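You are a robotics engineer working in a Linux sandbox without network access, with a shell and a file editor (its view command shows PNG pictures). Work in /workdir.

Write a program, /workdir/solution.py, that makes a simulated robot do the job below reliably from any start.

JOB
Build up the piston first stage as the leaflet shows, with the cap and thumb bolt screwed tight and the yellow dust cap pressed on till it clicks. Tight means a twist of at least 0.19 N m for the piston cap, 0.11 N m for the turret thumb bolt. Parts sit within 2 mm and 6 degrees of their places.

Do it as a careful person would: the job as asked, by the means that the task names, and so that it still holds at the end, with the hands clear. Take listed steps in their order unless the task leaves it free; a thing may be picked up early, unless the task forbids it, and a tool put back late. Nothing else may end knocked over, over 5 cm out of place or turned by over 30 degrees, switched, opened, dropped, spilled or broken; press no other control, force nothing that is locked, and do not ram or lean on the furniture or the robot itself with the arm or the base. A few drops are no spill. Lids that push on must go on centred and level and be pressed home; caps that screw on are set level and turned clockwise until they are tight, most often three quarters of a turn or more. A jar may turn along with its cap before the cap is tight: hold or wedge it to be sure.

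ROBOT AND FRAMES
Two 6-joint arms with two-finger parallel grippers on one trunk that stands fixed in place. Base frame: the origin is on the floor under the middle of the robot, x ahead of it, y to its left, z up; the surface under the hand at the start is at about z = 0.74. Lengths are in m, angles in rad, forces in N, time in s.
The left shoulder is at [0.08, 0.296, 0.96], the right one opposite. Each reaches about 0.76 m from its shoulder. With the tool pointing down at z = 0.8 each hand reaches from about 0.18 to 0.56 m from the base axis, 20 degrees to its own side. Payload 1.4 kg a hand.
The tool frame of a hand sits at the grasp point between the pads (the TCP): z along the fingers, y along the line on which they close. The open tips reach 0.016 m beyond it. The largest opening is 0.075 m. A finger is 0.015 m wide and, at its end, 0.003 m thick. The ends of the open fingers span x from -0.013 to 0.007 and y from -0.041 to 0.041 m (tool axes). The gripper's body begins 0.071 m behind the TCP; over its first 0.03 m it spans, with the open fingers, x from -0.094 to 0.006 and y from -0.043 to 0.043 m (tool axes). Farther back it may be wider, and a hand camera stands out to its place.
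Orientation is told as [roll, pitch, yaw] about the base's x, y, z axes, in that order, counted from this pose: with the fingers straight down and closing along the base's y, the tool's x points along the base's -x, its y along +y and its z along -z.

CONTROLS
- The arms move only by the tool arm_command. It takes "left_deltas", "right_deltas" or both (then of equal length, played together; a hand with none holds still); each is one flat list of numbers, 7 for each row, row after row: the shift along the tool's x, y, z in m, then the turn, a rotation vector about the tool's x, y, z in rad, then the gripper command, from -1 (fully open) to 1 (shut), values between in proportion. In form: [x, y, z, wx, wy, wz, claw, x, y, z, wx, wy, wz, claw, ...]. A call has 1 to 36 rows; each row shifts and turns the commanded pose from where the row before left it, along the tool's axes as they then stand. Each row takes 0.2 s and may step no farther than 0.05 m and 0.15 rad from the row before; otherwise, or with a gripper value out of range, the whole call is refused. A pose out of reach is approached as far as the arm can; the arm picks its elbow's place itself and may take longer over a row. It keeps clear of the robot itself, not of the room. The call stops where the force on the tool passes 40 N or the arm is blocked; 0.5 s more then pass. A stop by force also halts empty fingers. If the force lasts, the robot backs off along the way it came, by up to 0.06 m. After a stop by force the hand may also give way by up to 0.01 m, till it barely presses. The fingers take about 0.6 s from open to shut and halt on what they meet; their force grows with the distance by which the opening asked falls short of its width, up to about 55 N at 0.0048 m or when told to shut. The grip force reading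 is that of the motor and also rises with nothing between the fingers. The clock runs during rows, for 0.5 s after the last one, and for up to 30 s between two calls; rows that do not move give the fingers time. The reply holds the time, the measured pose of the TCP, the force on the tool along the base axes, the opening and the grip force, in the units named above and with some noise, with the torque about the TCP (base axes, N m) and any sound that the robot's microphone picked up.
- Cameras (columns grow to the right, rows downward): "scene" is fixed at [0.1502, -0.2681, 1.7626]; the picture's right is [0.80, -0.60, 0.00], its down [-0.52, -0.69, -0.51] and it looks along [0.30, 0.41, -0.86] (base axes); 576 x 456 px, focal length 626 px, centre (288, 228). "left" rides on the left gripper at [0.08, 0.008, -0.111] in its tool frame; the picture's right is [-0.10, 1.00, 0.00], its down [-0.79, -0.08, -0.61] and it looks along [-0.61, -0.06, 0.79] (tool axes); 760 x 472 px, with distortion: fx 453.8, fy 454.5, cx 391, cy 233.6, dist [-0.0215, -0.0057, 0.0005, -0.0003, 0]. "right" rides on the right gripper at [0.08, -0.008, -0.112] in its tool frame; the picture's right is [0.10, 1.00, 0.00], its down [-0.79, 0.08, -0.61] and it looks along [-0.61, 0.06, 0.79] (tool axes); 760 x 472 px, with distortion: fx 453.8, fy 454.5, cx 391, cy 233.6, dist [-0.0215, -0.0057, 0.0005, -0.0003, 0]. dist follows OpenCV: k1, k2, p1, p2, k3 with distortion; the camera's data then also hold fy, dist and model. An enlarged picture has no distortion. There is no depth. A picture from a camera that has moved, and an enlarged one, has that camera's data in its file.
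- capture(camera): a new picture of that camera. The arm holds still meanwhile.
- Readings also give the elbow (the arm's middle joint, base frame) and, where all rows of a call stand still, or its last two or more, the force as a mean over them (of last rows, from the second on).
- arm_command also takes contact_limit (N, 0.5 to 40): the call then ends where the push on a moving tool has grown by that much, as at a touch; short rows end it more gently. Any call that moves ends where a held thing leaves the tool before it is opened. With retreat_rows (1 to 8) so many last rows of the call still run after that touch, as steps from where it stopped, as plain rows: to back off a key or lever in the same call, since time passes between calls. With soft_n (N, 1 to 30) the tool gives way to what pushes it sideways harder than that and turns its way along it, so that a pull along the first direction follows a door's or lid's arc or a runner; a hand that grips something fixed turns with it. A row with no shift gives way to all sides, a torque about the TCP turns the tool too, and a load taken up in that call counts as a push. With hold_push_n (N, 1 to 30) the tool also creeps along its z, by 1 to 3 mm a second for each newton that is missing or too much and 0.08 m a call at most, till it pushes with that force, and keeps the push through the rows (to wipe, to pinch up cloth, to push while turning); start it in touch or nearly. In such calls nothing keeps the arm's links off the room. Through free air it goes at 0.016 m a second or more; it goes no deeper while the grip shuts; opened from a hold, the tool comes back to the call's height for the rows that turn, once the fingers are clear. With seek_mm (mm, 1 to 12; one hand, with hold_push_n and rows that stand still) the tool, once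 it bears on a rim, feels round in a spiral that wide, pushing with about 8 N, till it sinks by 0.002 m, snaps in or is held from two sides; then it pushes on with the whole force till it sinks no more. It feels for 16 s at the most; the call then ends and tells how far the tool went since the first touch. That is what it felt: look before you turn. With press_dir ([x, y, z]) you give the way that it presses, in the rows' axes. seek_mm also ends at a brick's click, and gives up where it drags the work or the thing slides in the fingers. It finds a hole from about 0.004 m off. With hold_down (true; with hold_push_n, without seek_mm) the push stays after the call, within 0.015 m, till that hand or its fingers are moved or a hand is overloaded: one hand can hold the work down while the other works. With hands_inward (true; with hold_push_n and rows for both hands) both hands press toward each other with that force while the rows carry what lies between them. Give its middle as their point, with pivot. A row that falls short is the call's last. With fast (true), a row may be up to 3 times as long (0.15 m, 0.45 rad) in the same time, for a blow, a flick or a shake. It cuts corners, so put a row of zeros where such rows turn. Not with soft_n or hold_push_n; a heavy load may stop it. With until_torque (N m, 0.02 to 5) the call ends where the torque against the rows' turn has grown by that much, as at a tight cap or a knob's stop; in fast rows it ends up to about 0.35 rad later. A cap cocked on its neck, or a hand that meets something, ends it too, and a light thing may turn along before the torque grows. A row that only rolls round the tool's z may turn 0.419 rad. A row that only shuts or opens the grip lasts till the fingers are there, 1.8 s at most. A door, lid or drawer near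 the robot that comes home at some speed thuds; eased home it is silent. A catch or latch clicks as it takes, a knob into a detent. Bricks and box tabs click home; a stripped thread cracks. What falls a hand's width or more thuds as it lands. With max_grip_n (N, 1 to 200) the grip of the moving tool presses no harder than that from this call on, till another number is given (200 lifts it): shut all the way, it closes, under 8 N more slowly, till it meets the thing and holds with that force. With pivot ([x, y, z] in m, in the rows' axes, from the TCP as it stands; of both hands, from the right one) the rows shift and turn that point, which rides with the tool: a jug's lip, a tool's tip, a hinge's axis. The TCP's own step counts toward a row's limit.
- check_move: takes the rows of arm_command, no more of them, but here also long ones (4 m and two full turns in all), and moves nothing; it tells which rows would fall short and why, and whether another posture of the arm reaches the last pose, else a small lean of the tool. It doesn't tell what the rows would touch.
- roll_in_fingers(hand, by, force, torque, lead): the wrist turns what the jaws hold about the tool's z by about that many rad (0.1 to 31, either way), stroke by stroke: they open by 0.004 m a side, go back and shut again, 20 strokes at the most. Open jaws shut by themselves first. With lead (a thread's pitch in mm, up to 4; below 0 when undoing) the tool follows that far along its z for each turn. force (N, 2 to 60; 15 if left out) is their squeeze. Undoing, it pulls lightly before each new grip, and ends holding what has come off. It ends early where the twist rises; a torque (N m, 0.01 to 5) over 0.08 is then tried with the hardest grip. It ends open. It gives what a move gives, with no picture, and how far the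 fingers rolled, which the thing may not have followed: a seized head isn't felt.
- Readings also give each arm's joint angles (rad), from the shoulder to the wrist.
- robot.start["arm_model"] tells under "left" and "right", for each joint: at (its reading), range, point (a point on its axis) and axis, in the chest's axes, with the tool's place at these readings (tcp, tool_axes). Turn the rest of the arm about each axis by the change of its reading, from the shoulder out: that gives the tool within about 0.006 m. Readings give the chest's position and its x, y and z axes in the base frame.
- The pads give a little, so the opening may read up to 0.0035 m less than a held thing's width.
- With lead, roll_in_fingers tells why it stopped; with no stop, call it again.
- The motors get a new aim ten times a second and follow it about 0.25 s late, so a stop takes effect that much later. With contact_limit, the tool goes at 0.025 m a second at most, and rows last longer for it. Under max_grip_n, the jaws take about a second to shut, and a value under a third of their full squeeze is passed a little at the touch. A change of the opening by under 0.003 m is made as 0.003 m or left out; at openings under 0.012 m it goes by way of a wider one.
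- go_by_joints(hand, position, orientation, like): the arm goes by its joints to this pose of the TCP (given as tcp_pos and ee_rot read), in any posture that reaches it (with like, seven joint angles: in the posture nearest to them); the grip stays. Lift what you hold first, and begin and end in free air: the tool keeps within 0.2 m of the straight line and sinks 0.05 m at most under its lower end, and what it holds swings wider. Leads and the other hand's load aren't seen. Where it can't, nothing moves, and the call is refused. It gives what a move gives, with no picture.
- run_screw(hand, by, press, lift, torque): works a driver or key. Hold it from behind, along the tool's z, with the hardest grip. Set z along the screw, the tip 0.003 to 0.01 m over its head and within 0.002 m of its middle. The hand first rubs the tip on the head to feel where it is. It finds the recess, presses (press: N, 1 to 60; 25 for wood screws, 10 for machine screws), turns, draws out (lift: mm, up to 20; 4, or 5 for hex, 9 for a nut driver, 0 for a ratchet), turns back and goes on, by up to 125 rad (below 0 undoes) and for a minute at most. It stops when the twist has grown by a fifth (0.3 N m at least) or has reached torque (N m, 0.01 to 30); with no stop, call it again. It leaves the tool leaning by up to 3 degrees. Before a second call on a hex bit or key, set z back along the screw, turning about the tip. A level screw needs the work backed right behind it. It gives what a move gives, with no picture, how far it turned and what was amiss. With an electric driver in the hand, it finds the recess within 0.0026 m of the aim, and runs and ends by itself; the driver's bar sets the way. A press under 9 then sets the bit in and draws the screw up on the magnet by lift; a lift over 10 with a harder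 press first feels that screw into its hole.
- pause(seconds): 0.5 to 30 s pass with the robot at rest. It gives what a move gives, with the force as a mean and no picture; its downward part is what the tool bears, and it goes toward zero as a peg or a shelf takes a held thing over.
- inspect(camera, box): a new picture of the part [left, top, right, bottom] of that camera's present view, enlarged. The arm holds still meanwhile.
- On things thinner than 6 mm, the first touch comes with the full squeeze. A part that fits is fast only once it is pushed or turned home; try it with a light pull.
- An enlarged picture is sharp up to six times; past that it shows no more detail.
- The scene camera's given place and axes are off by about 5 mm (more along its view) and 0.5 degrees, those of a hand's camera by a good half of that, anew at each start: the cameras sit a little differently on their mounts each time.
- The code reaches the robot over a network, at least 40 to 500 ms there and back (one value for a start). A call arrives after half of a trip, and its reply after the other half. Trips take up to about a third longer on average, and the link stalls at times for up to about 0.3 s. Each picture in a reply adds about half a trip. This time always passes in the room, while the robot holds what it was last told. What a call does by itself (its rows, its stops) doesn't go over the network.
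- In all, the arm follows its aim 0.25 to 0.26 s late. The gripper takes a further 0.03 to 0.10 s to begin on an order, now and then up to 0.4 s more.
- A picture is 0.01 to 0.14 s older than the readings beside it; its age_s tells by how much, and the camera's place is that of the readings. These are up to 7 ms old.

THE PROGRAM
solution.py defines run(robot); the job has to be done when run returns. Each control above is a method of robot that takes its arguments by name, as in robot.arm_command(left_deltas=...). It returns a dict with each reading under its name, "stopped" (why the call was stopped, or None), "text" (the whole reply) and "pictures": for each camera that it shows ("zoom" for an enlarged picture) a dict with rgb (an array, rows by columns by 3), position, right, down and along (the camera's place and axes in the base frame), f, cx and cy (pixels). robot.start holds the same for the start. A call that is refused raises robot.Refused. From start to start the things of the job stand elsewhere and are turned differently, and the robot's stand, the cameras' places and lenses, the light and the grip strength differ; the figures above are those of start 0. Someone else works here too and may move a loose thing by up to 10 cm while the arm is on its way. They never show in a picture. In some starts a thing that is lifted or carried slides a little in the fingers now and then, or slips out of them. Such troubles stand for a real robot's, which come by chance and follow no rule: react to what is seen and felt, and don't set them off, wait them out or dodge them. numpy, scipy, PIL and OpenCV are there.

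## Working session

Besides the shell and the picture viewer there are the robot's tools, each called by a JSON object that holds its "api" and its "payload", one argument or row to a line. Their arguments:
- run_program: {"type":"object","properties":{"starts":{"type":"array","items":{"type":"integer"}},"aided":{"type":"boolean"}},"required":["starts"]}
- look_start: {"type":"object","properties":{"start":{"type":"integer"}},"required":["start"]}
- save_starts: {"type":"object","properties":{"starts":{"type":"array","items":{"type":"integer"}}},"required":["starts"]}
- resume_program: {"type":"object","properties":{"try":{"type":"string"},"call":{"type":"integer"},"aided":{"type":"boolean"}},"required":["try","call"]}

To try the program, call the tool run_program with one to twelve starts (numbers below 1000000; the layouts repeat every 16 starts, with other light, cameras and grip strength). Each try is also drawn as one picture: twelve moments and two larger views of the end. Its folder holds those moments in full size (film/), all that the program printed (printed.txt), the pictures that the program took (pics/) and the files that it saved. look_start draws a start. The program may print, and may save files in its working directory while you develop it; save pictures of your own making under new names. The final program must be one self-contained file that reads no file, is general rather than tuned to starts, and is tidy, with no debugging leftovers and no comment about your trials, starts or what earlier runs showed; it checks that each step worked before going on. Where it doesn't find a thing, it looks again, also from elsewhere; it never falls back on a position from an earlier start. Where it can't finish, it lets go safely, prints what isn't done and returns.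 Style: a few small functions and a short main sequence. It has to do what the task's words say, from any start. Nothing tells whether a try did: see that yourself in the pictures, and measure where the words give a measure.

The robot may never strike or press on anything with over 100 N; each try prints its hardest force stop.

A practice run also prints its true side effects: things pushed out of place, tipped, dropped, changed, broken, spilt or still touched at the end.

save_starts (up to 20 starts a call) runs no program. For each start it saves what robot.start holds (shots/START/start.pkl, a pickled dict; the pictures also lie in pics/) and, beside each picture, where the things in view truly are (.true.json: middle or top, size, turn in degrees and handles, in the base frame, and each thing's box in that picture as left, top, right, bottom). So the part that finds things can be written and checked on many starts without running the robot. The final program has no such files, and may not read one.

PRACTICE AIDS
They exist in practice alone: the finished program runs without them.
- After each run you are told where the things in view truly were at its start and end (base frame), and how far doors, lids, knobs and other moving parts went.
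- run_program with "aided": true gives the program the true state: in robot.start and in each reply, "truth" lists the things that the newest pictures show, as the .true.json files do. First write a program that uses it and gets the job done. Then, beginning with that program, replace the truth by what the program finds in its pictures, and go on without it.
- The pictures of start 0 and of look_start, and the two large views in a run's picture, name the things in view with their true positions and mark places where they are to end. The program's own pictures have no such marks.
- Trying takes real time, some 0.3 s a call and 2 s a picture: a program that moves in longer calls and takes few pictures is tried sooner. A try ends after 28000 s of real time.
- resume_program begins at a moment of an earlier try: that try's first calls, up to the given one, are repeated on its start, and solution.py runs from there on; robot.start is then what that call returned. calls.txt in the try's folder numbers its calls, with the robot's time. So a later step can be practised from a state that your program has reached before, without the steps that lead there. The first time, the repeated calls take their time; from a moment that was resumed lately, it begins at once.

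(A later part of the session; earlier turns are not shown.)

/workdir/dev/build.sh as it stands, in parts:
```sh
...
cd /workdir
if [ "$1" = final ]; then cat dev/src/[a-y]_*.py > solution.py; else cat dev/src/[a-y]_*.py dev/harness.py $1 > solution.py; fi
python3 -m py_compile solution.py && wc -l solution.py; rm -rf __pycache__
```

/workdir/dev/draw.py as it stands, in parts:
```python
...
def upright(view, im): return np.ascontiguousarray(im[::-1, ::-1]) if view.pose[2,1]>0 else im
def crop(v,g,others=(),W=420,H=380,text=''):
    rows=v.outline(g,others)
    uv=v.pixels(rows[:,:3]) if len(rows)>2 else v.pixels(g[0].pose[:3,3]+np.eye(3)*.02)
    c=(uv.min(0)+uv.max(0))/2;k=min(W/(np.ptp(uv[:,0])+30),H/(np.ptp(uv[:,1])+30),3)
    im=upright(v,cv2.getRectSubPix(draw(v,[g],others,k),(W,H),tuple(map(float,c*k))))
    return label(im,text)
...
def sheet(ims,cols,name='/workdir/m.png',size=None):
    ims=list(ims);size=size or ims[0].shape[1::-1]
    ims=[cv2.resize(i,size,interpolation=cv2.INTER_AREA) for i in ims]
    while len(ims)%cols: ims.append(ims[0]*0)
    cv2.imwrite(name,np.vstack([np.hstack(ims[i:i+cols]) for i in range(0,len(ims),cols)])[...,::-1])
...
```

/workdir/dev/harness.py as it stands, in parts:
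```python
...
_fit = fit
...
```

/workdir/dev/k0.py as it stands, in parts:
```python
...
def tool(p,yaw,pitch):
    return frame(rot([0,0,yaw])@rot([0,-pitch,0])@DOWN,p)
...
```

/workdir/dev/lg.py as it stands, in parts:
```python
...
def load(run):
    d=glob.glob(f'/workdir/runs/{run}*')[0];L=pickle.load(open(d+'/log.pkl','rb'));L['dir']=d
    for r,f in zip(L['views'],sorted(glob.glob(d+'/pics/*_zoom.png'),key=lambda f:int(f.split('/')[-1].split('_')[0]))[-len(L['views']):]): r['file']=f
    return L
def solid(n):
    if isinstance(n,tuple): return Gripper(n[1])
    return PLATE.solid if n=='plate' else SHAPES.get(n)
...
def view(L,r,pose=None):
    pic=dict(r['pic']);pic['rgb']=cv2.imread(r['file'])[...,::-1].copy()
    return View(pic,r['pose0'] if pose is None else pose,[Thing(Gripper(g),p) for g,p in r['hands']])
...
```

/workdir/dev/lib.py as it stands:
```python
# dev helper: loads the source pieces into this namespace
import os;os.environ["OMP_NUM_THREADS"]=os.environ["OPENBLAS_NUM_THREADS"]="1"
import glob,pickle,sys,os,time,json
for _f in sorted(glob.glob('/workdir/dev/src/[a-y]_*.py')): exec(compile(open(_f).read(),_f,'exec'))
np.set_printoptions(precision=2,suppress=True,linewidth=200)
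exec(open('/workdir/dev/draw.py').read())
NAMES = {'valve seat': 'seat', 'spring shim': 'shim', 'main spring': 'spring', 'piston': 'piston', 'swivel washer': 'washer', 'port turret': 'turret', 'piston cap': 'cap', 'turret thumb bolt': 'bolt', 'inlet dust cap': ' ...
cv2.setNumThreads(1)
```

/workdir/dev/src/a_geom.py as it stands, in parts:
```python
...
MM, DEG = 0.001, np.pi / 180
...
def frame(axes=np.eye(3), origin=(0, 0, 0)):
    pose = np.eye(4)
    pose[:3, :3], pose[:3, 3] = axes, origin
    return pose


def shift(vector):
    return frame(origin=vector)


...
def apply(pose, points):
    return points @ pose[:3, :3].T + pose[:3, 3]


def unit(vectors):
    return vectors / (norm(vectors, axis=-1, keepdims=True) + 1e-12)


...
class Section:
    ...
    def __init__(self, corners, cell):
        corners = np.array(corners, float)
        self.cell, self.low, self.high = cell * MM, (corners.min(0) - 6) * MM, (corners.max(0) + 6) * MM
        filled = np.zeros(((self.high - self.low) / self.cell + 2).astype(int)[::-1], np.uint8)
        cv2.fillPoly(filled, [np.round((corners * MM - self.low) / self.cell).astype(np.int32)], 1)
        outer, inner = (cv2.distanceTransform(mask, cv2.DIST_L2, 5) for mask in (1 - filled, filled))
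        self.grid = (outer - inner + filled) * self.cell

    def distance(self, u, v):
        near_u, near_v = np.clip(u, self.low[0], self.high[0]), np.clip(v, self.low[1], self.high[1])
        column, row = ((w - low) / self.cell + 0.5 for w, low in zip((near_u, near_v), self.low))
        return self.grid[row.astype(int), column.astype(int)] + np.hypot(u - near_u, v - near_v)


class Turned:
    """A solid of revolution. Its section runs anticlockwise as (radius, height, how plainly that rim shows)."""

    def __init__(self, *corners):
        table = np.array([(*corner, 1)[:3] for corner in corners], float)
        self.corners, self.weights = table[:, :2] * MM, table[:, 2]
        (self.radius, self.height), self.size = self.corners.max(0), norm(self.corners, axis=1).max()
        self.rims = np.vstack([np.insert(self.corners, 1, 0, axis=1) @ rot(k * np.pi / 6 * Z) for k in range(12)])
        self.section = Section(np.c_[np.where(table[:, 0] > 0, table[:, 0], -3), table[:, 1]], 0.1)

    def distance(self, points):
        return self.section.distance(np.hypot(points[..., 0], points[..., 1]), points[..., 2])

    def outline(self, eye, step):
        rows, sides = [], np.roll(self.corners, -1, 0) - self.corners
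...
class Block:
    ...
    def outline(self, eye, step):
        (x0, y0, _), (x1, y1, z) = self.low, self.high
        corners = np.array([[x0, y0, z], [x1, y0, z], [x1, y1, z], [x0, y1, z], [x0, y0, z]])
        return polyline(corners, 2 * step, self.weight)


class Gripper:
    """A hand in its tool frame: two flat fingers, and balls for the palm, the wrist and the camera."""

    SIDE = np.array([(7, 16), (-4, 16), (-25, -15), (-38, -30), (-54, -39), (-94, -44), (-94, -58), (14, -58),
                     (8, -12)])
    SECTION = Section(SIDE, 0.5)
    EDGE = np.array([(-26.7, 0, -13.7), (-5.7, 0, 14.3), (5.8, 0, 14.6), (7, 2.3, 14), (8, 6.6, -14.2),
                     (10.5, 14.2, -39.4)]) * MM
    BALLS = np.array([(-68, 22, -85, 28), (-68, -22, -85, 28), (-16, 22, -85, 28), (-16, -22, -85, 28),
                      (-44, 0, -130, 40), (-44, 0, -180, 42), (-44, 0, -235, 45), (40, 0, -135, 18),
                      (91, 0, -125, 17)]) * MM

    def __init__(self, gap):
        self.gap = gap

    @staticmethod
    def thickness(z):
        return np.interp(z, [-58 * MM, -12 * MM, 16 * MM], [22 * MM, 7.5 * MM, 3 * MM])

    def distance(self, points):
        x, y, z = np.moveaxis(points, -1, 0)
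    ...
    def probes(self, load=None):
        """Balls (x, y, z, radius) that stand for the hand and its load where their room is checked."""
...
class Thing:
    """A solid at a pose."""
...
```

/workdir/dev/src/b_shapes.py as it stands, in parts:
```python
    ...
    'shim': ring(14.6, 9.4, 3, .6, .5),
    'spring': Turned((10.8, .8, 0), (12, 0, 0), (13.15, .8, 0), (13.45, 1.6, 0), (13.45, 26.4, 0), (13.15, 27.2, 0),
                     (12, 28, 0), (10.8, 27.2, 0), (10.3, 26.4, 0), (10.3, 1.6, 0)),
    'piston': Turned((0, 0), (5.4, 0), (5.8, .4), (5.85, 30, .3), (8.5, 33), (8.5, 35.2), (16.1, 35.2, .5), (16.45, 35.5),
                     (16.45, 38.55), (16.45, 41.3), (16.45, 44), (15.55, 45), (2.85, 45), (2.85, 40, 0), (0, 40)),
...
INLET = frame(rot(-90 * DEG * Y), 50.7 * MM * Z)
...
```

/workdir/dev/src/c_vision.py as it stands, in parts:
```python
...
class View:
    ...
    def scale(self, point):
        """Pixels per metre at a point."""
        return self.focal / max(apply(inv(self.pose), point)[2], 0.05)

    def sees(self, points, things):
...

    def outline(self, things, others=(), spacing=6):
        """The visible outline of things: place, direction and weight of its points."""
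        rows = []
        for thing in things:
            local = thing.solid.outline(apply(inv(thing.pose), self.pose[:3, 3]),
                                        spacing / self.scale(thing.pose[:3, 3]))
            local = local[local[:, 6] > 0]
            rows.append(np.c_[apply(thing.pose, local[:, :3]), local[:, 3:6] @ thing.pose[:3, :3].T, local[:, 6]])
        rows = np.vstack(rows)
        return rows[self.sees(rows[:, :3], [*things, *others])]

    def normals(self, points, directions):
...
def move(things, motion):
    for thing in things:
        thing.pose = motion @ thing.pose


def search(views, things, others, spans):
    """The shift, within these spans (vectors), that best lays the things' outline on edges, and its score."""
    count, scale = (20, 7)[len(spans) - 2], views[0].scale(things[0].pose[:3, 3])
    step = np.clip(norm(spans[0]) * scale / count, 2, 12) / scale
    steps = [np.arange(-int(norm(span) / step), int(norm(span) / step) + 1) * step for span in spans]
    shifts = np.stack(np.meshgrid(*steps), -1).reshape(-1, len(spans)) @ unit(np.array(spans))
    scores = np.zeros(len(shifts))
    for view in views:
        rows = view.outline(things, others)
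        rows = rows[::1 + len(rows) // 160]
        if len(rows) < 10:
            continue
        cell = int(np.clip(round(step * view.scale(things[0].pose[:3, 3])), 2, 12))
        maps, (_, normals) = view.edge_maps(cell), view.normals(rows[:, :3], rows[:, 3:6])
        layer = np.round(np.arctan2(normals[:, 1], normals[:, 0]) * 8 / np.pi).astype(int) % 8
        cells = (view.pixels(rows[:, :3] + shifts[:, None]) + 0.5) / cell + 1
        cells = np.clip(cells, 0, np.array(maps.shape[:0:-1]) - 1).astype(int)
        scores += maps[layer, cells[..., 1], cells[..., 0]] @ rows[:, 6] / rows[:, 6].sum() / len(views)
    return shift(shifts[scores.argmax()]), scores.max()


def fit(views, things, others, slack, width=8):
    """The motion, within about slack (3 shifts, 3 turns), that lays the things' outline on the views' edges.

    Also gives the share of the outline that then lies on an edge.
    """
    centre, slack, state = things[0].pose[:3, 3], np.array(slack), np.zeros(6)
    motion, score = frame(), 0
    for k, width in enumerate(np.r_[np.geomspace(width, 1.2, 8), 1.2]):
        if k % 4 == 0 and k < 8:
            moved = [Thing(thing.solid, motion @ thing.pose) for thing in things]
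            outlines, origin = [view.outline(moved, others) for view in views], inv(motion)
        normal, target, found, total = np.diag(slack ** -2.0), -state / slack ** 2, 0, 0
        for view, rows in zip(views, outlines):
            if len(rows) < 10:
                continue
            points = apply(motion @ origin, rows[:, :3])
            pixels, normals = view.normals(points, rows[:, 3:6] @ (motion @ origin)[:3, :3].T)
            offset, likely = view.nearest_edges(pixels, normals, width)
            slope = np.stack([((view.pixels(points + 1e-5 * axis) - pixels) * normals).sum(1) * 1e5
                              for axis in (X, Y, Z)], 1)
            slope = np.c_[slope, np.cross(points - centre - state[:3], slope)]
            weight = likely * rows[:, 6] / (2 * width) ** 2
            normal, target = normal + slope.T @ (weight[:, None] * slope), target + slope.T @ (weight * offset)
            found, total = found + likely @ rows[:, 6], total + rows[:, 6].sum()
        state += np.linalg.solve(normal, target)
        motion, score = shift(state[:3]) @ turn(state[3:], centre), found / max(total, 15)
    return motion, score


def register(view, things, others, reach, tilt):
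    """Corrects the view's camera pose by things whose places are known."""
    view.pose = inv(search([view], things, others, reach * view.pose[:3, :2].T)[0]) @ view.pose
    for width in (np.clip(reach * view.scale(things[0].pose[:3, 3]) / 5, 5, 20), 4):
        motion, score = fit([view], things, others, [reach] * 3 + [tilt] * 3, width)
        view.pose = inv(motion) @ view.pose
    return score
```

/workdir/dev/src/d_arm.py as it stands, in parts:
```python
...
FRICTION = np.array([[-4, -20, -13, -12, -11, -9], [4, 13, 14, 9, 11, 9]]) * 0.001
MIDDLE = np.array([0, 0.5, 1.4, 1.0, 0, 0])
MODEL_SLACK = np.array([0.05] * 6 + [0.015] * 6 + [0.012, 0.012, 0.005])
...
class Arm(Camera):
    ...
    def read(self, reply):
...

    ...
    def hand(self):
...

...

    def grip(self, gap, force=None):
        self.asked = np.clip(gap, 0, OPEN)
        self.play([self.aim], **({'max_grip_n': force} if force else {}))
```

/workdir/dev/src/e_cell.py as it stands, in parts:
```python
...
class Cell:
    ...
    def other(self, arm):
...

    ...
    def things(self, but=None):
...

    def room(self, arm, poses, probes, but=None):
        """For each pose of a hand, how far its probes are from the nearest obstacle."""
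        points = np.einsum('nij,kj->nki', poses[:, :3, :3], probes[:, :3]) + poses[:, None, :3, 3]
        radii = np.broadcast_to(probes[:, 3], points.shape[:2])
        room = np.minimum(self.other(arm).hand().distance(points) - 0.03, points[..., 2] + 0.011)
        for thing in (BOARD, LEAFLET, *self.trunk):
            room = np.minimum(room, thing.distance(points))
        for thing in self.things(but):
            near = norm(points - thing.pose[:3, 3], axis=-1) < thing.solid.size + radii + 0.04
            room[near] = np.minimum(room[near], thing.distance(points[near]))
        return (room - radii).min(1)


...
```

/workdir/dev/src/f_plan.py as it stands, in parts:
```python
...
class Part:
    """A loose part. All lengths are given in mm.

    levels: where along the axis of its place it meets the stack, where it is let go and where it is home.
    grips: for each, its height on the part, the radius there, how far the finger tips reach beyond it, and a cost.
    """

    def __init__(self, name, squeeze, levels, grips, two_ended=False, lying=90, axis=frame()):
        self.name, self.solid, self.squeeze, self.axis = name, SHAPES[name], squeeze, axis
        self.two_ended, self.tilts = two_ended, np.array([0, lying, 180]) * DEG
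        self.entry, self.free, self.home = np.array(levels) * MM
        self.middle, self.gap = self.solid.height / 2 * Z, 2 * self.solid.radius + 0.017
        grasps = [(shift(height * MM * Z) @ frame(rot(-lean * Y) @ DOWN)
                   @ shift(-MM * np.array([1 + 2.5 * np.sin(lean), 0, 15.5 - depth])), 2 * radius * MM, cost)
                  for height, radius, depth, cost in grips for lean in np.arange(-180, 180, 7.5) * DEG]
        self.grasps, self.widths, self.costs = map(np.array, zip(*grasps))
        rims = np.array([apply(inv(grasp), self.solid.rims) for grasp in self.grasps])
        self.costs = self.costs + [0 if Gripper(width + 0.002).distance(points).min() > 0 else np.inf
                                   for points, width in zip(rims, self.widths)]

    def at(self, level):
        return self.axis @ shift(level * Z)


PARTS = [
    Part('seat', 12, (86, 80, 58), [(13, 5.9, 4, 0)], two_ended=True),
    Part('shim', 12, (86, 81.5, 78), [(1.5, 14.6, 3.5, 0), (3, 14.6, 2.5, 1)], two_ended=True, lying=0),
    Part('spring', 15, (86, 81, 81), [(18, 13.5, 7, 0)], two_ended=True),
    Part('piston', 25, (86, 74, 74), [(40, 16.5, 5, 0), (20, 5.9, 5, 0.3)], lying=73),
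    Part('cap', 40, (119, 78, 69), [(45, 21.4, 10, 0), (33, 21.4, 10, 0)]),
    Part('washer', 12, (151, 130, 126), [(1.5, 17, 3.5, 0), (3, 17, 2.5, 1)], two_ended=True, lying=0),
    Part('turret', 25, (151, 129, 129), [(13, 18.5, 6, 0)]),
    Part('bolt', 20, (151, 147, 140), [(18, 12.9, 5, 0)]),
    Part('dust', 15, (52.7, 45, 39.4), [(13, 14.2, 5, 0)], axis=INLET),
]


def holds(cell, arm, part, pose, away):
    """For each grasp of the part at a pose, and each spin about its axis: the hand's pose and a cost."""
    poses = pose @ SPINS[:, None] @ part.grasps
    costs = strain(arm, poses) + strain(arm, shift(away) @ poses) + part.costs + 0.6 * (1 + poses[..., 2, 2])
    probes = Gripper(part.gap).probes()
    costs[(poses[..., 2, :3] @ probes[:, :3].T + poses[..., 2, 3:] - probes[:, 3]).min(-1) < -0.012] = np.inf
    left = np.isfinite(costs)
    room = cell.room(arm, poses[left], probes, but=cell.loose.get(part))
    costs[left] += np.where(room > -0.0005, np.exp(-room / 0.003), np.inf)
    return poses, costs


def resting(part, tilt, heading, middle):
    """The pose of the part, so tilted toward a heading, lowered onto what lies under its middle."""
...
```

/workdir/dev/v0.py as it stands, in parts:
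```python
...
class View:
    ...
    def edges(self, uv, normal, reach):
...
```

```bash
cd /workdir/dev && cat e2.py; python3 - <<'E'
from lg import *
for run in ('010_start0','010_start10','010_start14'):
    L=load(run);print(run,[(r['n'],r['eye'][0],r['span']) for r in L['views'] if r['span']>.25])
L=load('010_start0');ims=[upright(view(L,r),view(L,r).rgb) for r in L['views'] if r['span']>.25][:6]
L=load('010_start14');ims+=[upright(view(L,r),view(L,r).rgb) for r in L['views'] if r['span']>.25][:6]
sheet(ims,4,size=(456,283))
E
```

```text
def experiment(robot):
    a = Arm(robot, 'left', 1); rng = np.random.default_rng(0); R = LOG['R'] = []
    for pi, (p, yaw, pitch) in enumerate((((.46, 0.05, .93), -.4, .5), ((.38, .1, .91), 0.2, .1))):
        T = frame(rot(yaw * Z) @ rot(-pitch * Y) @ DOWN, p); q0 = a.joints(T)
        up = a.joints(shift(.015 * Z) @ T) - q0; note(q0, up * 1000)
        D = np.array([.02, .05, .04, .04, .04, .04]) * np.where([0, 1, 1, 1, 0, 0], np.sign(up), 1)
        a.play([q0 + D])
        for N in (1, 3, 7):
            for k in range(7):
                A = q0 + rng.normal(size=6) * .003
                a.play([A + D, A + D] + list(np.linspace(A + D, A, N + 1)[1:]))
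                R.append((pi, N, k, A, a.q, 'app'))
                if k == 5:
                    for j in range(2):
                        a.read(robot.pause(seconds=2)); R.append((pi, N, k, A, a.q, 'wait'))
                if k == 6:
                    for j in range(8):
                        A = A - D * .06; a.play([A]); R.append((pi, N, k, A, a.q, 'stair'))
010_start0 [(3, 's', 1), (29, 's', 1), (31, 'l', 1), (33, 'l', 1), (35, 'l', 1), (37, 'l', 1), (40, 'r', 1), (42, 'r', 1), (44, 'r', 1), (46, 'r', 1)]
010_start10 [(3, 's', 1), (29, 's', 1), (31, 'l', 1), (33, 'l', 1), (35, 'l', 1), (37, 'l', 1), (40, 'r', 1), (42, 'r', 1), (44, 'r', 1), (46, 'r', 1)]
010_start14 [(3, 's', 1), (29, 's', 1), (31, 'l', 1), (33, 'l', 1), (35, 'l', 1), (37, 'l', 1), (40, 'r', 1), (42, 'r', 1), (44, 'r', 1), (46, 'r', 1)]
```

View /workdir/m.png

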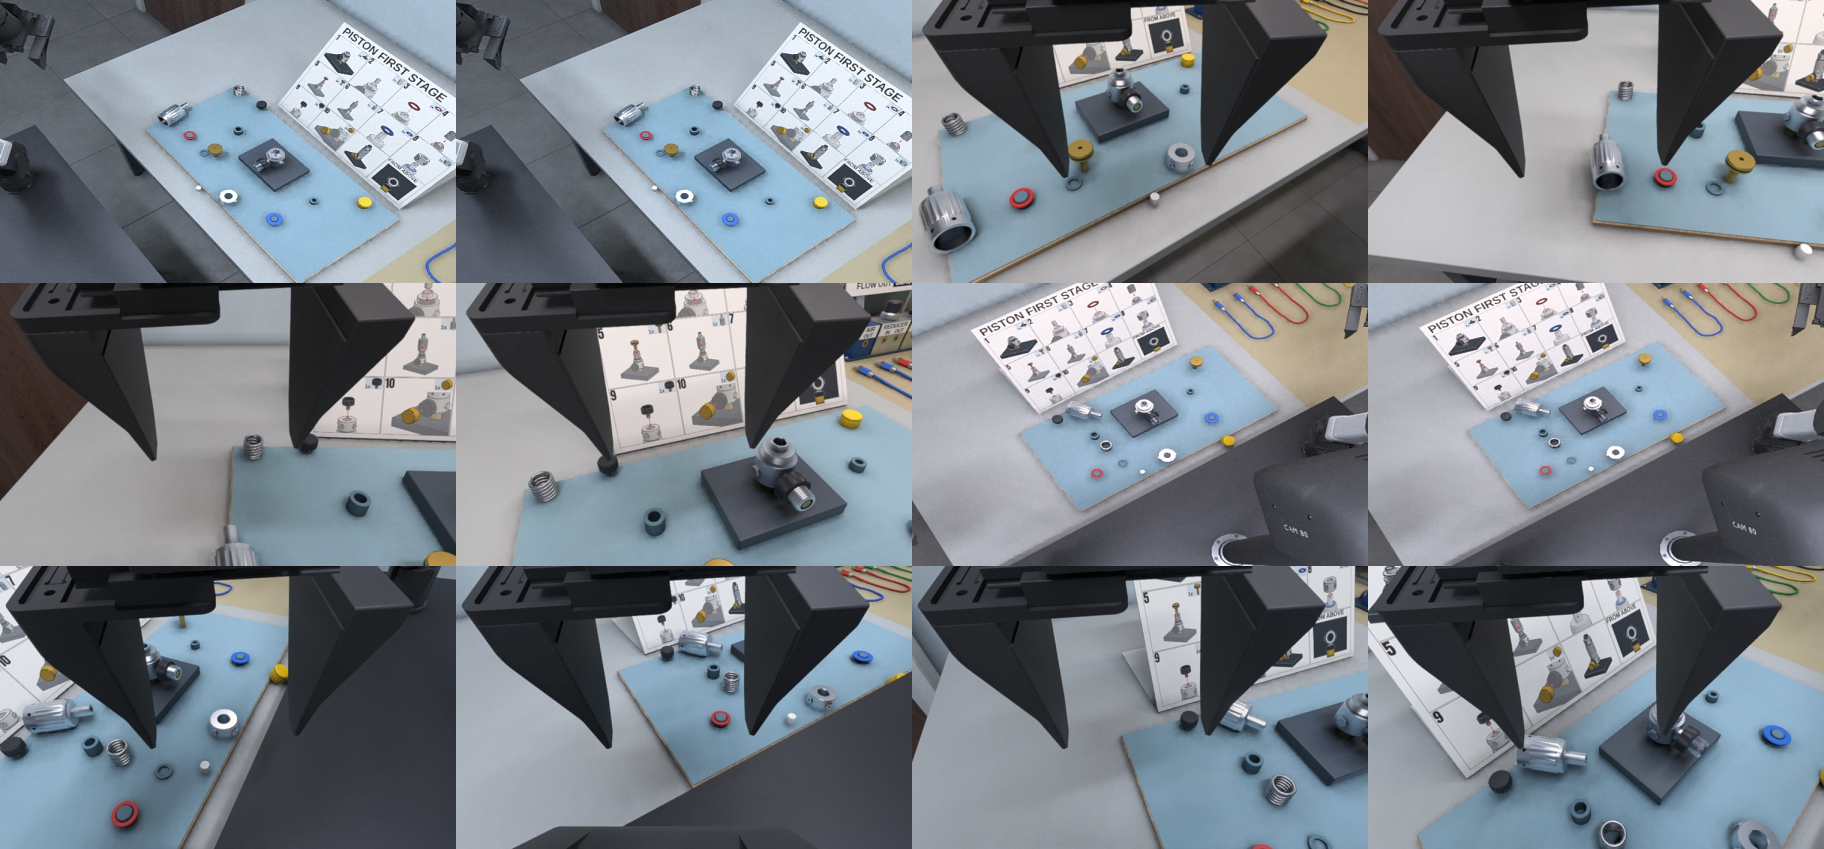

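```bash
cd /workdir/dev
python3 - <<'E'
import re
def sub(f,a,b):
    s=open('src/'+f).read();assert s.count(a)==1,(f,a,s.count(a));open('src/'+f,'w').write(s.replace(a,b))
sub('d_arm.py',"MIDDLE = np","STIFFNESS = np.array([80, 80, 80, 10, 10, 10])\nMIDDLE = np")
sub('d_arm.py',"    def grip(self","""    def load_up(self, force, point):
        \"\"\"By how much the aims must lead the joints to press with that force at a point of the tool.\"\"\"
        ways = [apply(self.pose(self.q + step) - self.pose(), point) for step in 1e-5 * np.eye(6)]
        return 1e5 * np.array(ways) @ force / STIFFNESS

    def grip(self""")
sub('a_geom.py',"    def __init__(self, gap):","    SPINE = np.linspace([0, 0, 0], [-0.055, 0, -0.24], 7)\n\n    def __init__(self, gap):")
sub('a_geom.py',"(91, 0, -125, 17)]) * MM\n\n","(91, 0, -125, 17)]) * MM\n")
sub('a_geom.py',"return points @ pose[:3, :3].T + pose[:3, 3]","return points @ pose[:3, :3].T + pose[:3, 3]\n\n\ndef apply_each(poses, points):\n    return np.einsum('nij,kj->nki', poses[:, :3, :3], points) + poses[:, None, :3, 3]")
sub('e_cell.py',"""        points = np.einsum('nij,kj->nki', poses[:, :3, :3], probes[:, :3]) + poses[:, None, :3, 3]
        radii = np.broadcast_to(probes[:, 3], points.shape[:2])
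        room = np.minimum(self.other(arm).hand().distance(points) - 0.03, points[..., 2] + 0.011)
""","""        points, other = apply_each(poses, probes[:, :3]), self.other(arm).hand()
        radii = np.broadcast_to(probes[:, 3], points.shape[:2])
        spines = apply_each(poses, Gripper.SPINE)[:, :, None] - apply(other.pose, Gripper.SPINE)
        room = np.minimum(other.distance(points) - 0.03, points[..., 2] + 0.011)
""")
sub('e_cell.py',"return (room - radii).min(1)","return np.minimum((room - radii).min(1), norm(spines, axis=-1).min((1, 2)) - 0.16)")
sub('c_vision.py',"found / max(total, 15)","found / max(total, least)")
sub('c_vision.py',"def fit(views, things, others, slack, width=8):","def fit(views, things, others, slack, width, least=15):")
sub('c_vision.py',"Also gives the share of the outline that then lies on an edge.","Also gives the share of the outline, or of that least number of its points, that then lies on an edge.")
sub('c_vision.py',"[reach] * 3 + [tilt] * 3, width)","[reach] * 3 + [tilt] * 3, width, 100)")
sub('harness.py',"def fit(views, things, others, slack, width=8):\n    m, sc = _fit(views, things, others, slack, width)","def fit(views, things, others, *a):\n    m, sc = _fit(views, things, others, *a)")
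sub('f_plan.py',"two_ended=False, lying=90, axis=frame()):","tilts, two_ended=False, axis=frame()):")
sub('f_plan.py',"np.array([0, lying, 180]) * DEG","np.array(tilts) * DEG")
sub('f_plan.py',"""and a cost.
    \"\"\"""","""and a cost.
    tilts: the angles at which its axis may rest; it is put down at one of the first two.
    \"\"\"""")
s=open('src/f_plan.py').read()
a,b=s.index('PARTS = ['),s.index('def holds')
s=s[:a]+'''PARTS = [
    Part('seat', 12, (86, 80, 58), [(13, 5.9, 4, 0)], (0, 90), two_ended=True),
    Part('shim', 12, (86, 81.5, 78), [(1.5, 14.6, 3.5, 0), (3, 14.6, 2.5, 1)], (0, 0, 25), two_ended=True),
    Part('spring', 15, (86, 81, 81), [(18, 13.5, 7, 0)], (0, 90), two_ended=True),
    Part('piston', 25, (86, 74, 74), [(40, 16.5, 5, 0), (20, 5.9, 5, 0.3)], (0, 73, 180)),
    Part('cap', 40, (119, 78, 69), [(45, 21.4, 10, 0), (33, 21.4, 10, 0)], (0, 90)),
    Part('washer', 12, (151, 130, 126), [(1.5, 17, 3.5, 0), (3, 17, 2.5, 1)], (0, 0, 25), two_ended=True),
    Part('turret', 25, (151, 129, 129), [(13, 18.5, 6, 0)], (0, 90, 25)),
    Part('bolt', 20, (151, 147, 140), [(18, 12.9, 5, 0)], (0, 90, 51, 180)),
    Part('dust', 15, (52.7, 45, 39.4), [(13, 14.2, 5, 0)], (0, 90, 25, 180), axis=INLET),
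]


'''+s[b:]
open('src/f_plan.py','w').write(s)
E
cat > src/g_find.py <<'E'
# ---------------------------------------------------------------- finding the loose parts

def guesses(part, view, point):
    """The poses in which the part may rest with its middle on the line of sight to a point."""
    ray, poses = point - view.pose[:3, 3], {}
    for tilt in set(part.tilts):
        for heading in range(0, 360 if 0 < tilt < np.pi else 1, 20 if tilt > 1 else 45):
            for height in (-0.005, 0.015, 0.035):
                pose = resting(part, tilt, heading * DEG, point + ray * (height - point[2]) / ray[2])
                middle = apply(pose, part.middle)
                pose = shift(point + ray * (middle - point)[2] / ray[2] - middle) @ pose
                poses[tilt, heading, round(middle[2] / 0.006)] = pose
    return list(poses.values())


def refine(view, part, pose, others):
    """Fits the pose of a loose part to a view. Gives the share of its outline that is found, and the pose."""
    slack = [0.004, 0.004, 0.002] + [0.005 if abs(pose[2, 2]) > 0.995 else 0.1] * 2 + [0.2]
    away, trials = unit((pose - view.pose)[:3, 3] * [1, 1, 0]), []
    for offset in (0, -0.0035, 0.0035):
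        trial = Thing(part.solid, shift(offset * away) @ pose)
        for width in (7, 3):
            motion, score = fit([view], [trial], others, slack, width)
            move([trial], motion)
        trials.append((score, trial.pose))
    return max(trials, key=lambda trial: trial[0])


def recognise(view, part, poses, others, reach):
    """The best fit of the part to a view, from any of these poses and up to that far beside them."""
    found = [search([view], [Thing(part.solid, pose)], others, [reach * X, reach * Y]) for pose in poses]
    best = np.argsort([-score for _, score in found])[:4]
    return max((refine(view, part, found[k][0] @ poses[k], others) for k in best), key=lambda trial: trial[0])


E
cat > t8.py <<'E'
from lg import *
P={p.name:p for p in PARTS};ims=[]
for run in ['015_start%d'%s for s in (5,7,2,3,0,1,6)]+['012_start7']:
    L=load(run)
    for r in L['views']:
        fs=[f for f in r['fits'] if f['things'][0][0] in P]
        if not fs or any(f['things'][0][0]=='body' for f in r['fits']) or r['span']<.061 and fs[0]['things'][0][0]!='seat': continue
        n,pose=fs[0]['things'][0];part=P[n]
        if r['span']<1.3*part.solid.size+.03: continue
        v=view(L,r);o=things(fs[0]['others']);t=time.time();g=guesses(part,v,r['point'])
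        sc,pose=recognise(v,part,g,o,.02)
        print(run,r['n'],n,len(g),'%.2f'%sc,apply(pose,part.middle)*1000,pose[:3,2],'%.1fs'%(time.time()-t))
        ims.append(crop(v,[Thing(part.solid,pose)],o,300,280,'%s %.2f'%(n,sc)))
sheet(ims,6)
E
python3 t8.py
```

```text
015_start5 30 cap 20 0.54 [-167.41   94.77   20.05] [-0.96  0.26  0.01] 1.0s
015_start7 30 cap 20 0.33 [-86.79  74.04  18.83] [ 0.5  -0.86 -0.12] 0.9s
015_start2 30 piston 20 0.56 [-77.41 369.88   9.45] [ 0.   -0.01 -1.  ] 0.9s
015_start2 51 piston 20 0.67 [-124.66 -183.82   12.45] [ 0.69 -0.66  0.3 ] 1.0s
015_start3 30 seat 40 0.52 [111.07 118.61   5.33] [-0.  0.  1.] 0.8s
015_start3 33 seat 40 0.59 [111.62 117.6    6.53] [-0. -0.  1.] 1.0s
015_start3 116 spring 20 0.32 [-193.18   70.35    1.31] [ 0.99  0.02 -0.1 ] 0.7s
015_start0 30 cap 20 0.44 [-80.2  267.16  19.95] [0.98 0.19 0.01] 1.1s
015_start1 80 dust 20 0.56 [-126.56  -12.98    9.22] [ 0.01 -0.01  1.  ] 0.7s
015_start1 103 dust 20 0.54 [ -50.06 -212.8    12.85] [-0.   -1.    0.02] 1.1s
015_start6 30 dust 20 0.75 [-130.26  -26.06   11.22] [ 0. -0.  1.] 0.9s
012_start7 30 seat 20 0.60 [ 55.15 302.22  -6.6 ] [-0.  0.  1.] 0.6s
012_start7 105 spring 20 0.48 [ 90.16 148.93  12.77] [ 0.01 -0.    1.  ] 0.6s
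012_start7 240 piston 25 0.77 [ 98.09 260.73  19.77] [-0.   -0.01  1.  ] 1.0s
012_start7 291 cap 20 0.29 [-112.2    90.79   19.77] [ 0.8   0.6  -0.03] 0.9sTraceback (most recent call last):
  File "<stdin>", line 27, in <module>
  File "<stdin>", line 3, in sub
FileNotFoundError: [Errno 2] No such file or directory: 'src/harness.py'
```

View /workdir/m.png

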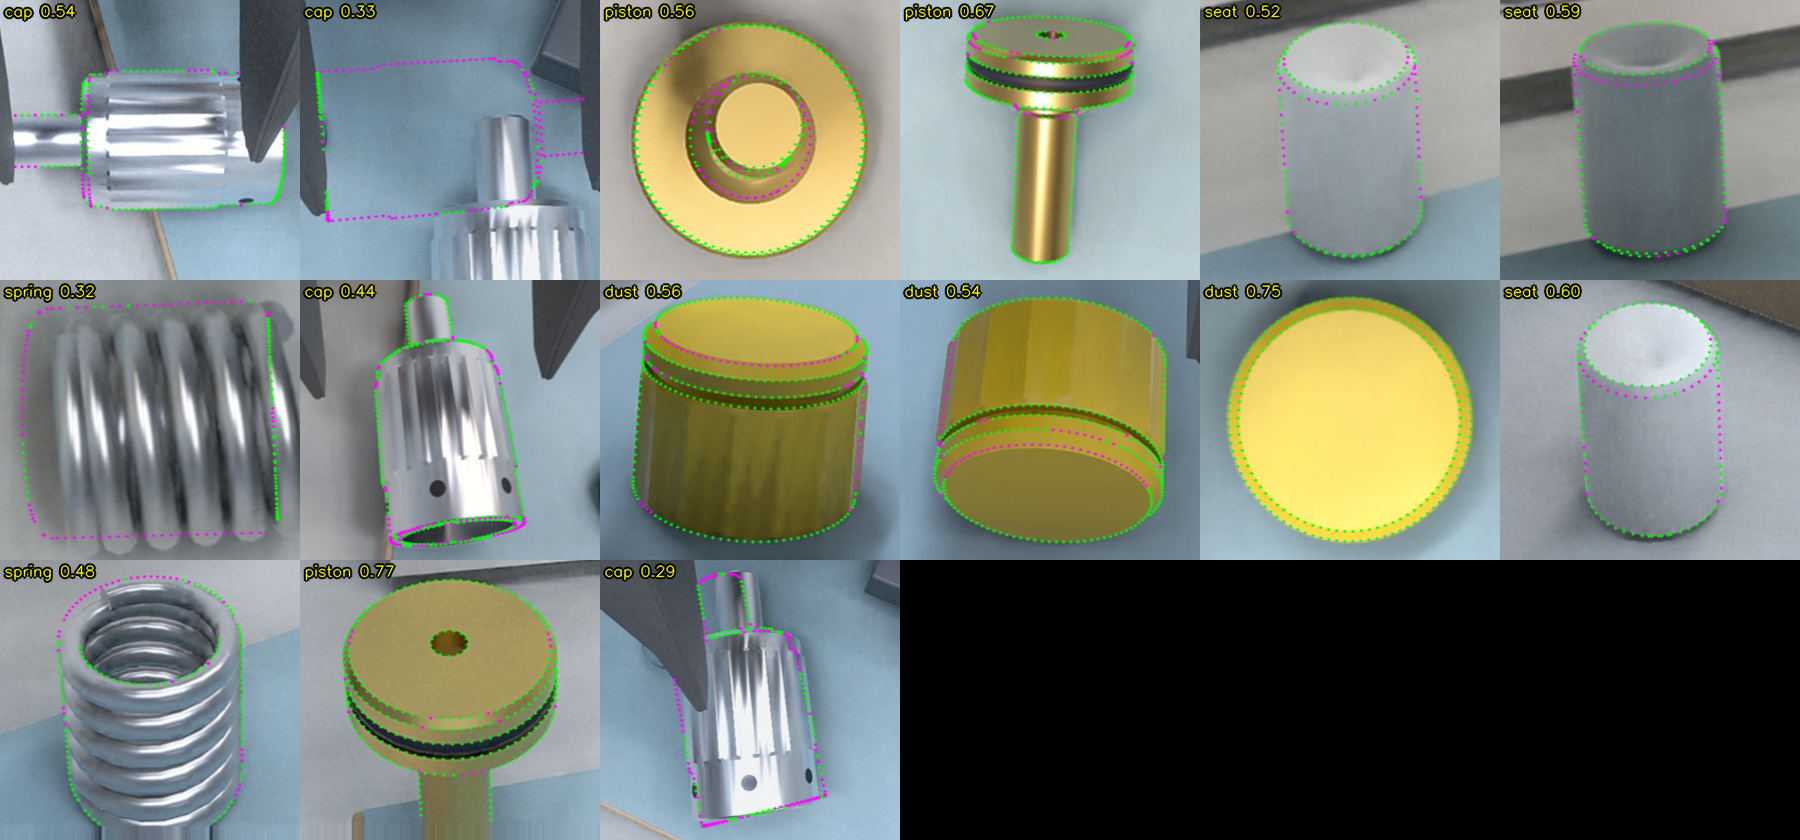

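```bash
cd /workdir/dev && cat > ed.py <<'E'
def sub(f,a,b):
    f=f if '/' in f else '/workdir/dev/src/'+f
    s=open(f).read();assert s.count(a)==1,(f,a,s.count(a));open(f,'w').write(s.replace(a,b))
def between(f,a,b,new):
    f=f if '/' in f else '/workdir/dev/src/'+f
    s=open(f).read();i=s.index(a);j=s.index(b,i) if b else len(s);open(f,'w').write(s[:i]+new+s[j:])
E
python3 - <<'E'
from ed import *
sub('./harness.py',"def fit(views, things, others, slack, width=8):\n    m, sc = _fit(views, things, others, slack, width)","def fit(views, things, others, *a):\n    m, sc = _fit(views, things, others, *a)")
sub('f_plan.py',"two_ended=False, lying=90, axis=frame()):","tilts, two_ended=False, axis=frame()):")
sub('f_plan.py',"np.array([0, lying, 180]) * DEG","np.array(tilts) * DEG")
sub('f_plan.py',"""and a cost.
    \"\"\"""","""and a cost.
    tilts: the angles at which its axis may rest; it is put down at one of the first two.
    \"\"\"""")
between('f_plan.py','PARTS = [','def holds','''PARTS = [
    Part('seat', 12, (86, 80, 58), [(13, 5.9, 4, 0)], (0, 90), two_ended=True),
    Part('shim', 12, (86, 81.5, 78), [(1.5, 14.6, 3.5, 0), (3, 14.6, 2.5, 1)], (0, 0, 25), two_ended=True),
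    Part('spring', 15, (86, 81, 81), [(18, 13.5, 7, 0)], (0, 90), two_ended=True),
    Part('piston', 25, (86, 74, 74), [(40, 16.5, 5, 0), (20, 5.9, 5, 0.3)], (0, 73, 180)),
    Part('cap', 40, (119, 78, 69), [(45, 21.4, 10, 0), (33, 21.4, 10, 0)], (0, 90)),
    Part('washer', 12, (151, 130, 126), [(1.5, 17, 3.5, 0), (3, 17, 2.5, 1)], (0, 0, 25), two_ended=True),
    Part('turret', 25, (151, 129, 129), [(13, 18.5, 6, 0)], (0, 90, 25)),
    Part('bolt', 20, (151, 147, 140), [(18, 12.9, 5, 0)], (0, 90, 51, 180)),
    Part('dust', 15, (52.7, 45, 39.4), [(13, 14.2, 5, 0)], (0, 90, 25, 180), axis=INLET),
]


''')
sub('c_vision.py',"""        return rows[self.sees(rows[:, :3], [*things, *others])]
""","""        rows = rows[self.sees(rows[:, :3], [*things, *others])]
        pixels = self.pixels(rows[:, :3])
        crowd = np.exp(-2.5 * ((pixels[:, None] - pixels) ** 2).sum(2) / spacing ** 2) @ rows[:, 6]
        rows[:, 6] /= np.maximum(crowd / 1.5, 1)
        return rows

    def clutter(self, thing):
        \"\"\"How much of a band round a thing shows edges.\"\"\"
        pixels, gap = self.pixels(apply(thing.pose, thing.solid.rims)), 0.002 * self.scale(thing.pose[:3, 3])
        mask = cv2.fillConvexPoly(np.ones(self.size[::-1], np.uint8), cv2.convexHull(pixels.astype(np.int32)), 0)
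        band = np.abs(cv2.distanceTransform(mask, cv2.DIST_L2, 3) - 1.2 * gap - 2) < 0.8 * gap
        power = np.maximum(np.sqrt(sum((slope[band] ** 2).sum(1) for slope in self.slopes)) - 0.8, 0)
        return (power / (power + 2)).sum() / max(band.sum(), 1)
""")
between('g_find.py','def refine','def recognise','''def refine(view, part, pose, others):
    """Fits the pose of a loose part to a view. Gives how well it then matches, and the pose."""
    slack = [0.004, 0.004, 0.002] + [0.005 if abs(pose[2, 2]) > 0.995 else 0.1] * 2 + [0.2]
    away, trials = unit((pose - view.pose)[:3, 3] * [1, 1, 0]), []
    for offset in np.array([0 * X, away, -away, pose[:3, 2], -pose[:3, 2]])[:3 if abs(pose[2, 2]) > 0.7 else 5]:
        trial = Thing(part.solid, shift(0.0035 * offset) @ pose)
        for width in (7, 3):
            motion, score = fit([view], [trial], others, slack, width)
            move([trial], motion)
        trials.append((score - view.clutter(trial), trial.pose))
    return max(trials, key=lambda trial: trial[0])


''')
E
sed -i "s/'%.1fs'%(time.time()-t))/'%.1fs'%(time.time()-t),'clutter %.2f'%v.clutter(Thing(part.solid,pose)))/" t8.py; python3 t8.py
```

```text
015_start5 30 cap 19 0.20 [-167.38   94.76   20.02] [-0.96  0.26  0.  ] 1.4s clutter 0.35
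015_start7 30 cap 19 -0.08 [-120.08   74.96   23.62] [ 0.43 -0.9   0.05] 1.3s clutter 0.27
015_start2 30 piston 20 0.31 [-77.79 369.11  13.6 ] [ 0.  0. -1.] 1.4s clutter 0.29
015_start2 51 piston 20 0.52 [-124.66 -183.82   12.31] [ 0.69 -0.66  0.3 ] 1.6s clutter 0.17
015_start3 30 seat 38 0.33 [111.1  118.61   5.31] [-0.  0.  1.] 1.0s clutter 0.20
015_start3 33 seat 38 0.35 [111.62 117.6    6.53] [-0. -0.  1.] 1.1s clutter 0.26
015_start3 116 spring 19 0.02 [-196.97   72.98    0.98] [ 0.15 -0.99 -0.  ] 1.0s clutter 0.21
015_start0 30 cap 19 0.30 [-80.62 267.32  20.54] [0.98 0.18 0.  ] 1.6s clutter 0.20
015_start1 80 dust 28 0.45 [-126.65  -12.82    9.16] [ 0.01 -0.01  1.  ] 1.2s clutter 0.12
015_start1 103 dust 28 0.40 [ -50.05 -212.78   12.81] [-0.   -1.    0.02] 1.8s clutter 0.14
015_start6 30 dust 28 0.45 [-130.26  -26.06   11.22] [ 0. -0.  1.] 1.3s clutter 0.30
012_start7 30 seat 19 0.35 [ 55.17 302.19  -6.63] [-0.  0.  1.] 0.8s clutter 0.24
012_start7 105 spring 19 0.35 [ 90.16 148.93  12.77] [ 0.01 -0.    1.  ] 0.9s clutter 0.14
012_start7 240 piston 25 0.59 [ 98.03 260.73  19.79] [ 0.   -0.01  1.  ] 1.5s clutter 0.19
012_start7 291 cap 19 0.00 [-110.65   86.82   22.02] [0.92 0.39 0.01] 1.3s clutter 0.23
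```

View /workdir/m.png

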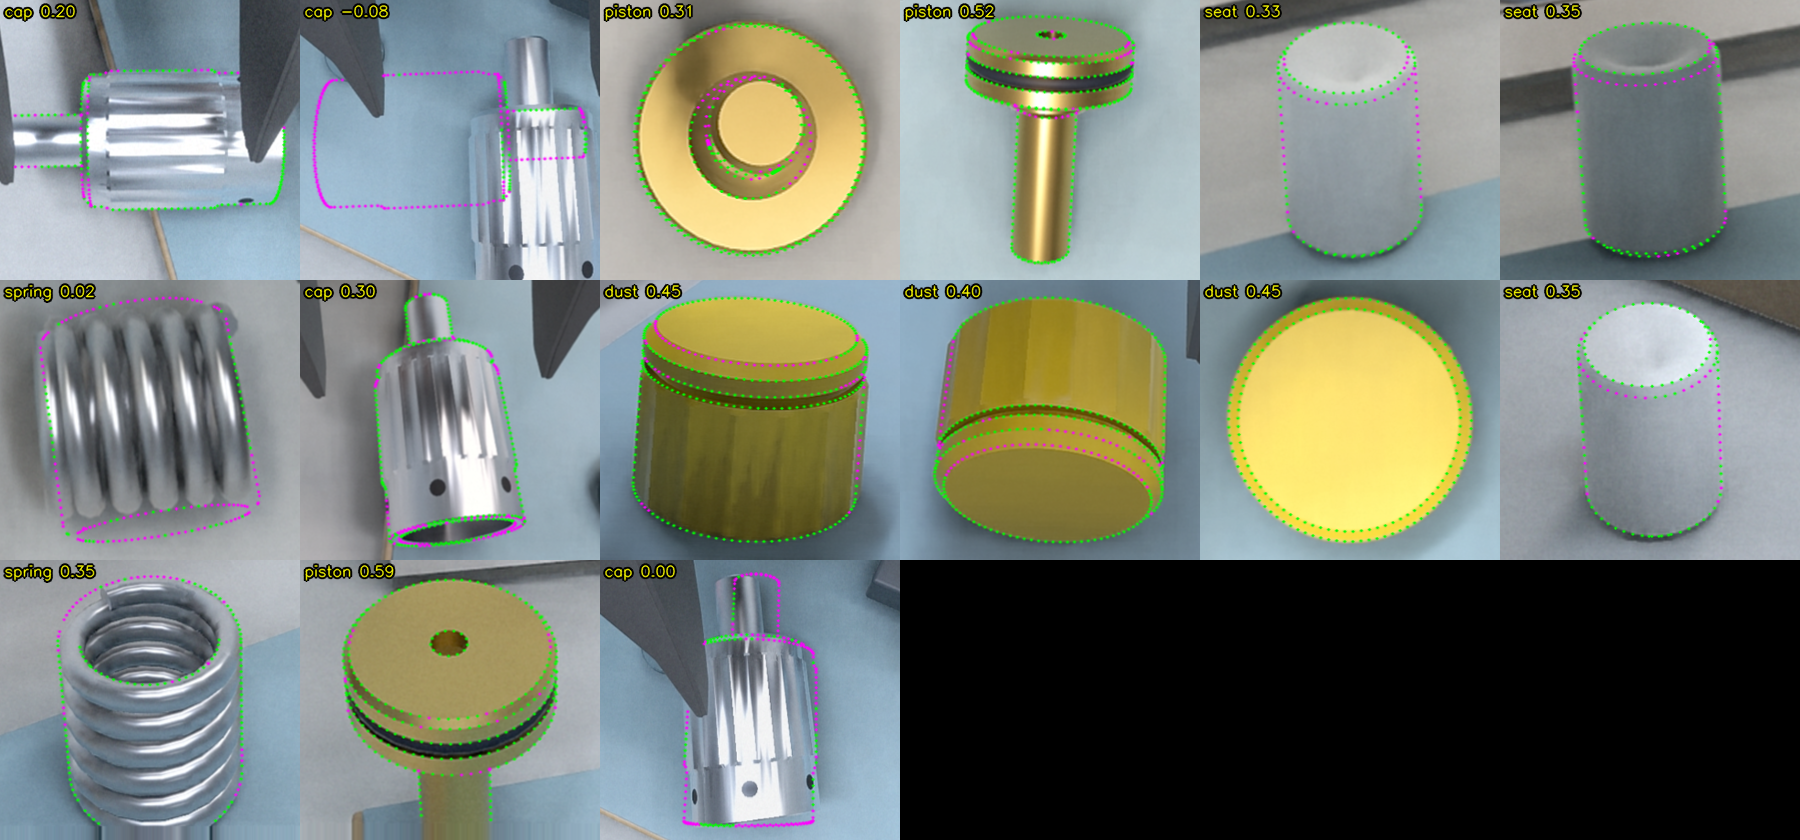

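```bash
cd /workdir/dev && python3 - <<'E'
from ed import *
sub('a_geom.py','''how plainly that rim shows)."""

    def __init__(self, *corners):''','''how plainly that rim shows).

    A weight below zero marks a rim that only stands for the grain of the surface, like the coils of a spring.
    """

    def __init__(self, *corners):''')
sub('b_shapes.py',"(13.45, 1.6, 0), (13.45, 26.4, 0), (13.15, 27.2, 0),\n                     (12, 28, 0)","(13.45, 1.6, 0),\n                     *[(13.45, z, -1) for z in (4, 9, 14, 19, 24)], (13.45, 26.4, 0), (13.15, 27.2, 0),\n                     (12, 28, 0)")
sub('c_vision.py',"others=(), spacing=6):","others=(), grain=False, spacing=6):")
sub('c_vision.py',"            local = local[local[:, 6] > 0]\n","            local = local[(local[:, 6] != 0) if grain else (local[:, 6] > 0)]\n")
sub('c_vision.py',"@ thing.pose[:3, :3].T, local[:, 6]])","@ thing.pose[:3, :3].T, abs(local[:, 6])])")
sub('c_vision.py',"rows = view.outline(things, others)\n        rows = rows[::1","rows = view.outline(things, others, grain=True)\n        rows = rows[::1")
sub('c_vision.py',"for slope in self.slopes)) - 0.8, 0)\n        return (power / (power + 2))","for slope in self.slopes)) - 2, 0)\n        return (power / (power + 3))")
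between('g_find.py','def guesses',None,'''def guesses(part, view, point):
    """The poses in which the part may rest with its middle on the line of sight to a point."""
    ray, poses = point - view.pose[:3, 3], {}
    for tilt in set(part.tilts):
        step = min(0.01 / part.solid.height, 0.35) / max(np.sin(tilt), 0.01)
        for heading in np.arange(0, np.pi if part.two_ended and tilt > 1 else 2 * np.pi, step):
            for height in (-0.005, 0.015, 0.035):
                pose = resting(part, tilt, heading, point + ray * (height - point[2]) / ray[2])
                middle = apply(pose, part.middle)
                pose = shift(point + ray * (middle - point)[2] / ray[2] - middle) @ pose
                poses[tilt, heading, round(middle[2] / 0.006)] = pose
    return list(poses.values())


def refine(view, part, pose, others):
    """Fits the pose of a loose part to a view. Gives how well it then matches, and the pose."""
    slack = [0.004, 0.004, 0.002] + [0.005 if abs(pose[2, 2]) > 0.995 else 0.1] * 2 + [0.2]
    away, trials = unit((pose - view.pose)[:3, 3] * [1, 1, 0]), []
    for offset in np.array([0 * X, away, -away, pose[:3, 2], -pose[:3, 2]])[:3 if abs(pose[2, 2]) > 0.7 else 5]:
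        trial = Thing(part.solid, shift(0.0035 * offset) @ pose)
        for width in (7, 3):
            motion, score = fit([view], [trial], others, slack, width)
            move([trial], motion)
        trials.append((score - view.clutter(trial), trial.pose))
    return max(trials, key=lambda trial: trial[0])


def recognise(view, part, poses, others, reach):
    """The best fit of the part to a view, from any of these poses and up to that far beside them."""
    motions, scores = zip(*(search([view], [Thing(part.solid, pose)], others, [reach * X, reach * Y]) for pose in poses))
    fits = {k: refine(view, part, motions[k] @ poses[k], others) for k in np.argsort(scores)[-4:]}
    return fits[max(fits, key=lambda k: fits[k][0] + 2 * scores[k])]


''')
E
python3 t8.py
```

```text
015_start5 30 cap 56 0.39 [-167.38   94.76   20.01] [-0.96  0.26  0.  ] 1.9s clutter 0.16
015_start7 30 cap 53 0.05 [-120.29   55.85   22.25] [ 0.97  0.25 -0.01] 1.8s clutter 0.15
015_start2 30 piston 30 0.46 [-77.79 369.11  13.6 ] [ 0.  0. -1.] 1.4s clutter 0.14
015_start2 51 piston 30 0.65 [-124.66 -183.82   12.31] [ 0.69 -0.66  0.3 ] 1.7s clutter 0.04
015_start3 30 seat 20 0.43 [111.1  118.61   5.31] [-0.  0.  1.] 0.7s clutter 0.09
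015_start3 33 seat 20 0.48 [111.62 117.6    6.53] [-0. -0.  1.] 0.8s clutter 0.13
015_start3 116 spring 10 0.21 [-196.92   70.89   -2.68] [ 0.99  0.07 -0.13] 0.8s clutter 0.09
015_start0 30 cap 53 0.45 [-80.88 267.39  20.91] [ 0.98  0.18 -0.  ] 2.4s clutter 0.06
015_start1 80 dust 28 0.53 [-126.65  -12.82    9.16] [ 0.01 -0.01  1.  ] 1.3s clutter 0.04
015_start1 103 dust 28 0.49 [ -50.06 -212.74   12.75] [-0.   -1.    0.02] 1.7s clutter 0.04
015_start6 30 dust 28 0.67 [-130.26  -26.06   11.22] [ 0. -0.  1.] 1.3s clutter 0.08
012_start7 30 seat 10 0.48 [ 55.17 302.19  -6.63] [-0.  0.  1.] 0.7s clutter 0.11
012_start7 105 spring 10 0.44 [ 90.14 148.95  12.8 ] [ 0.01 -0.    1.  ] 0.9s clutter 0.03
012_start7 240 piston 35 0.67 [ 98.03 260.73  19.79] [ 0.   -0.01  1.  ] 1.7s clutter 0.11
012_start7 291 cap 53 0.55 [-111.01   89.2    19.64] [ 0.86  0.5  -0.02] 2.0s clutter 0.07
```

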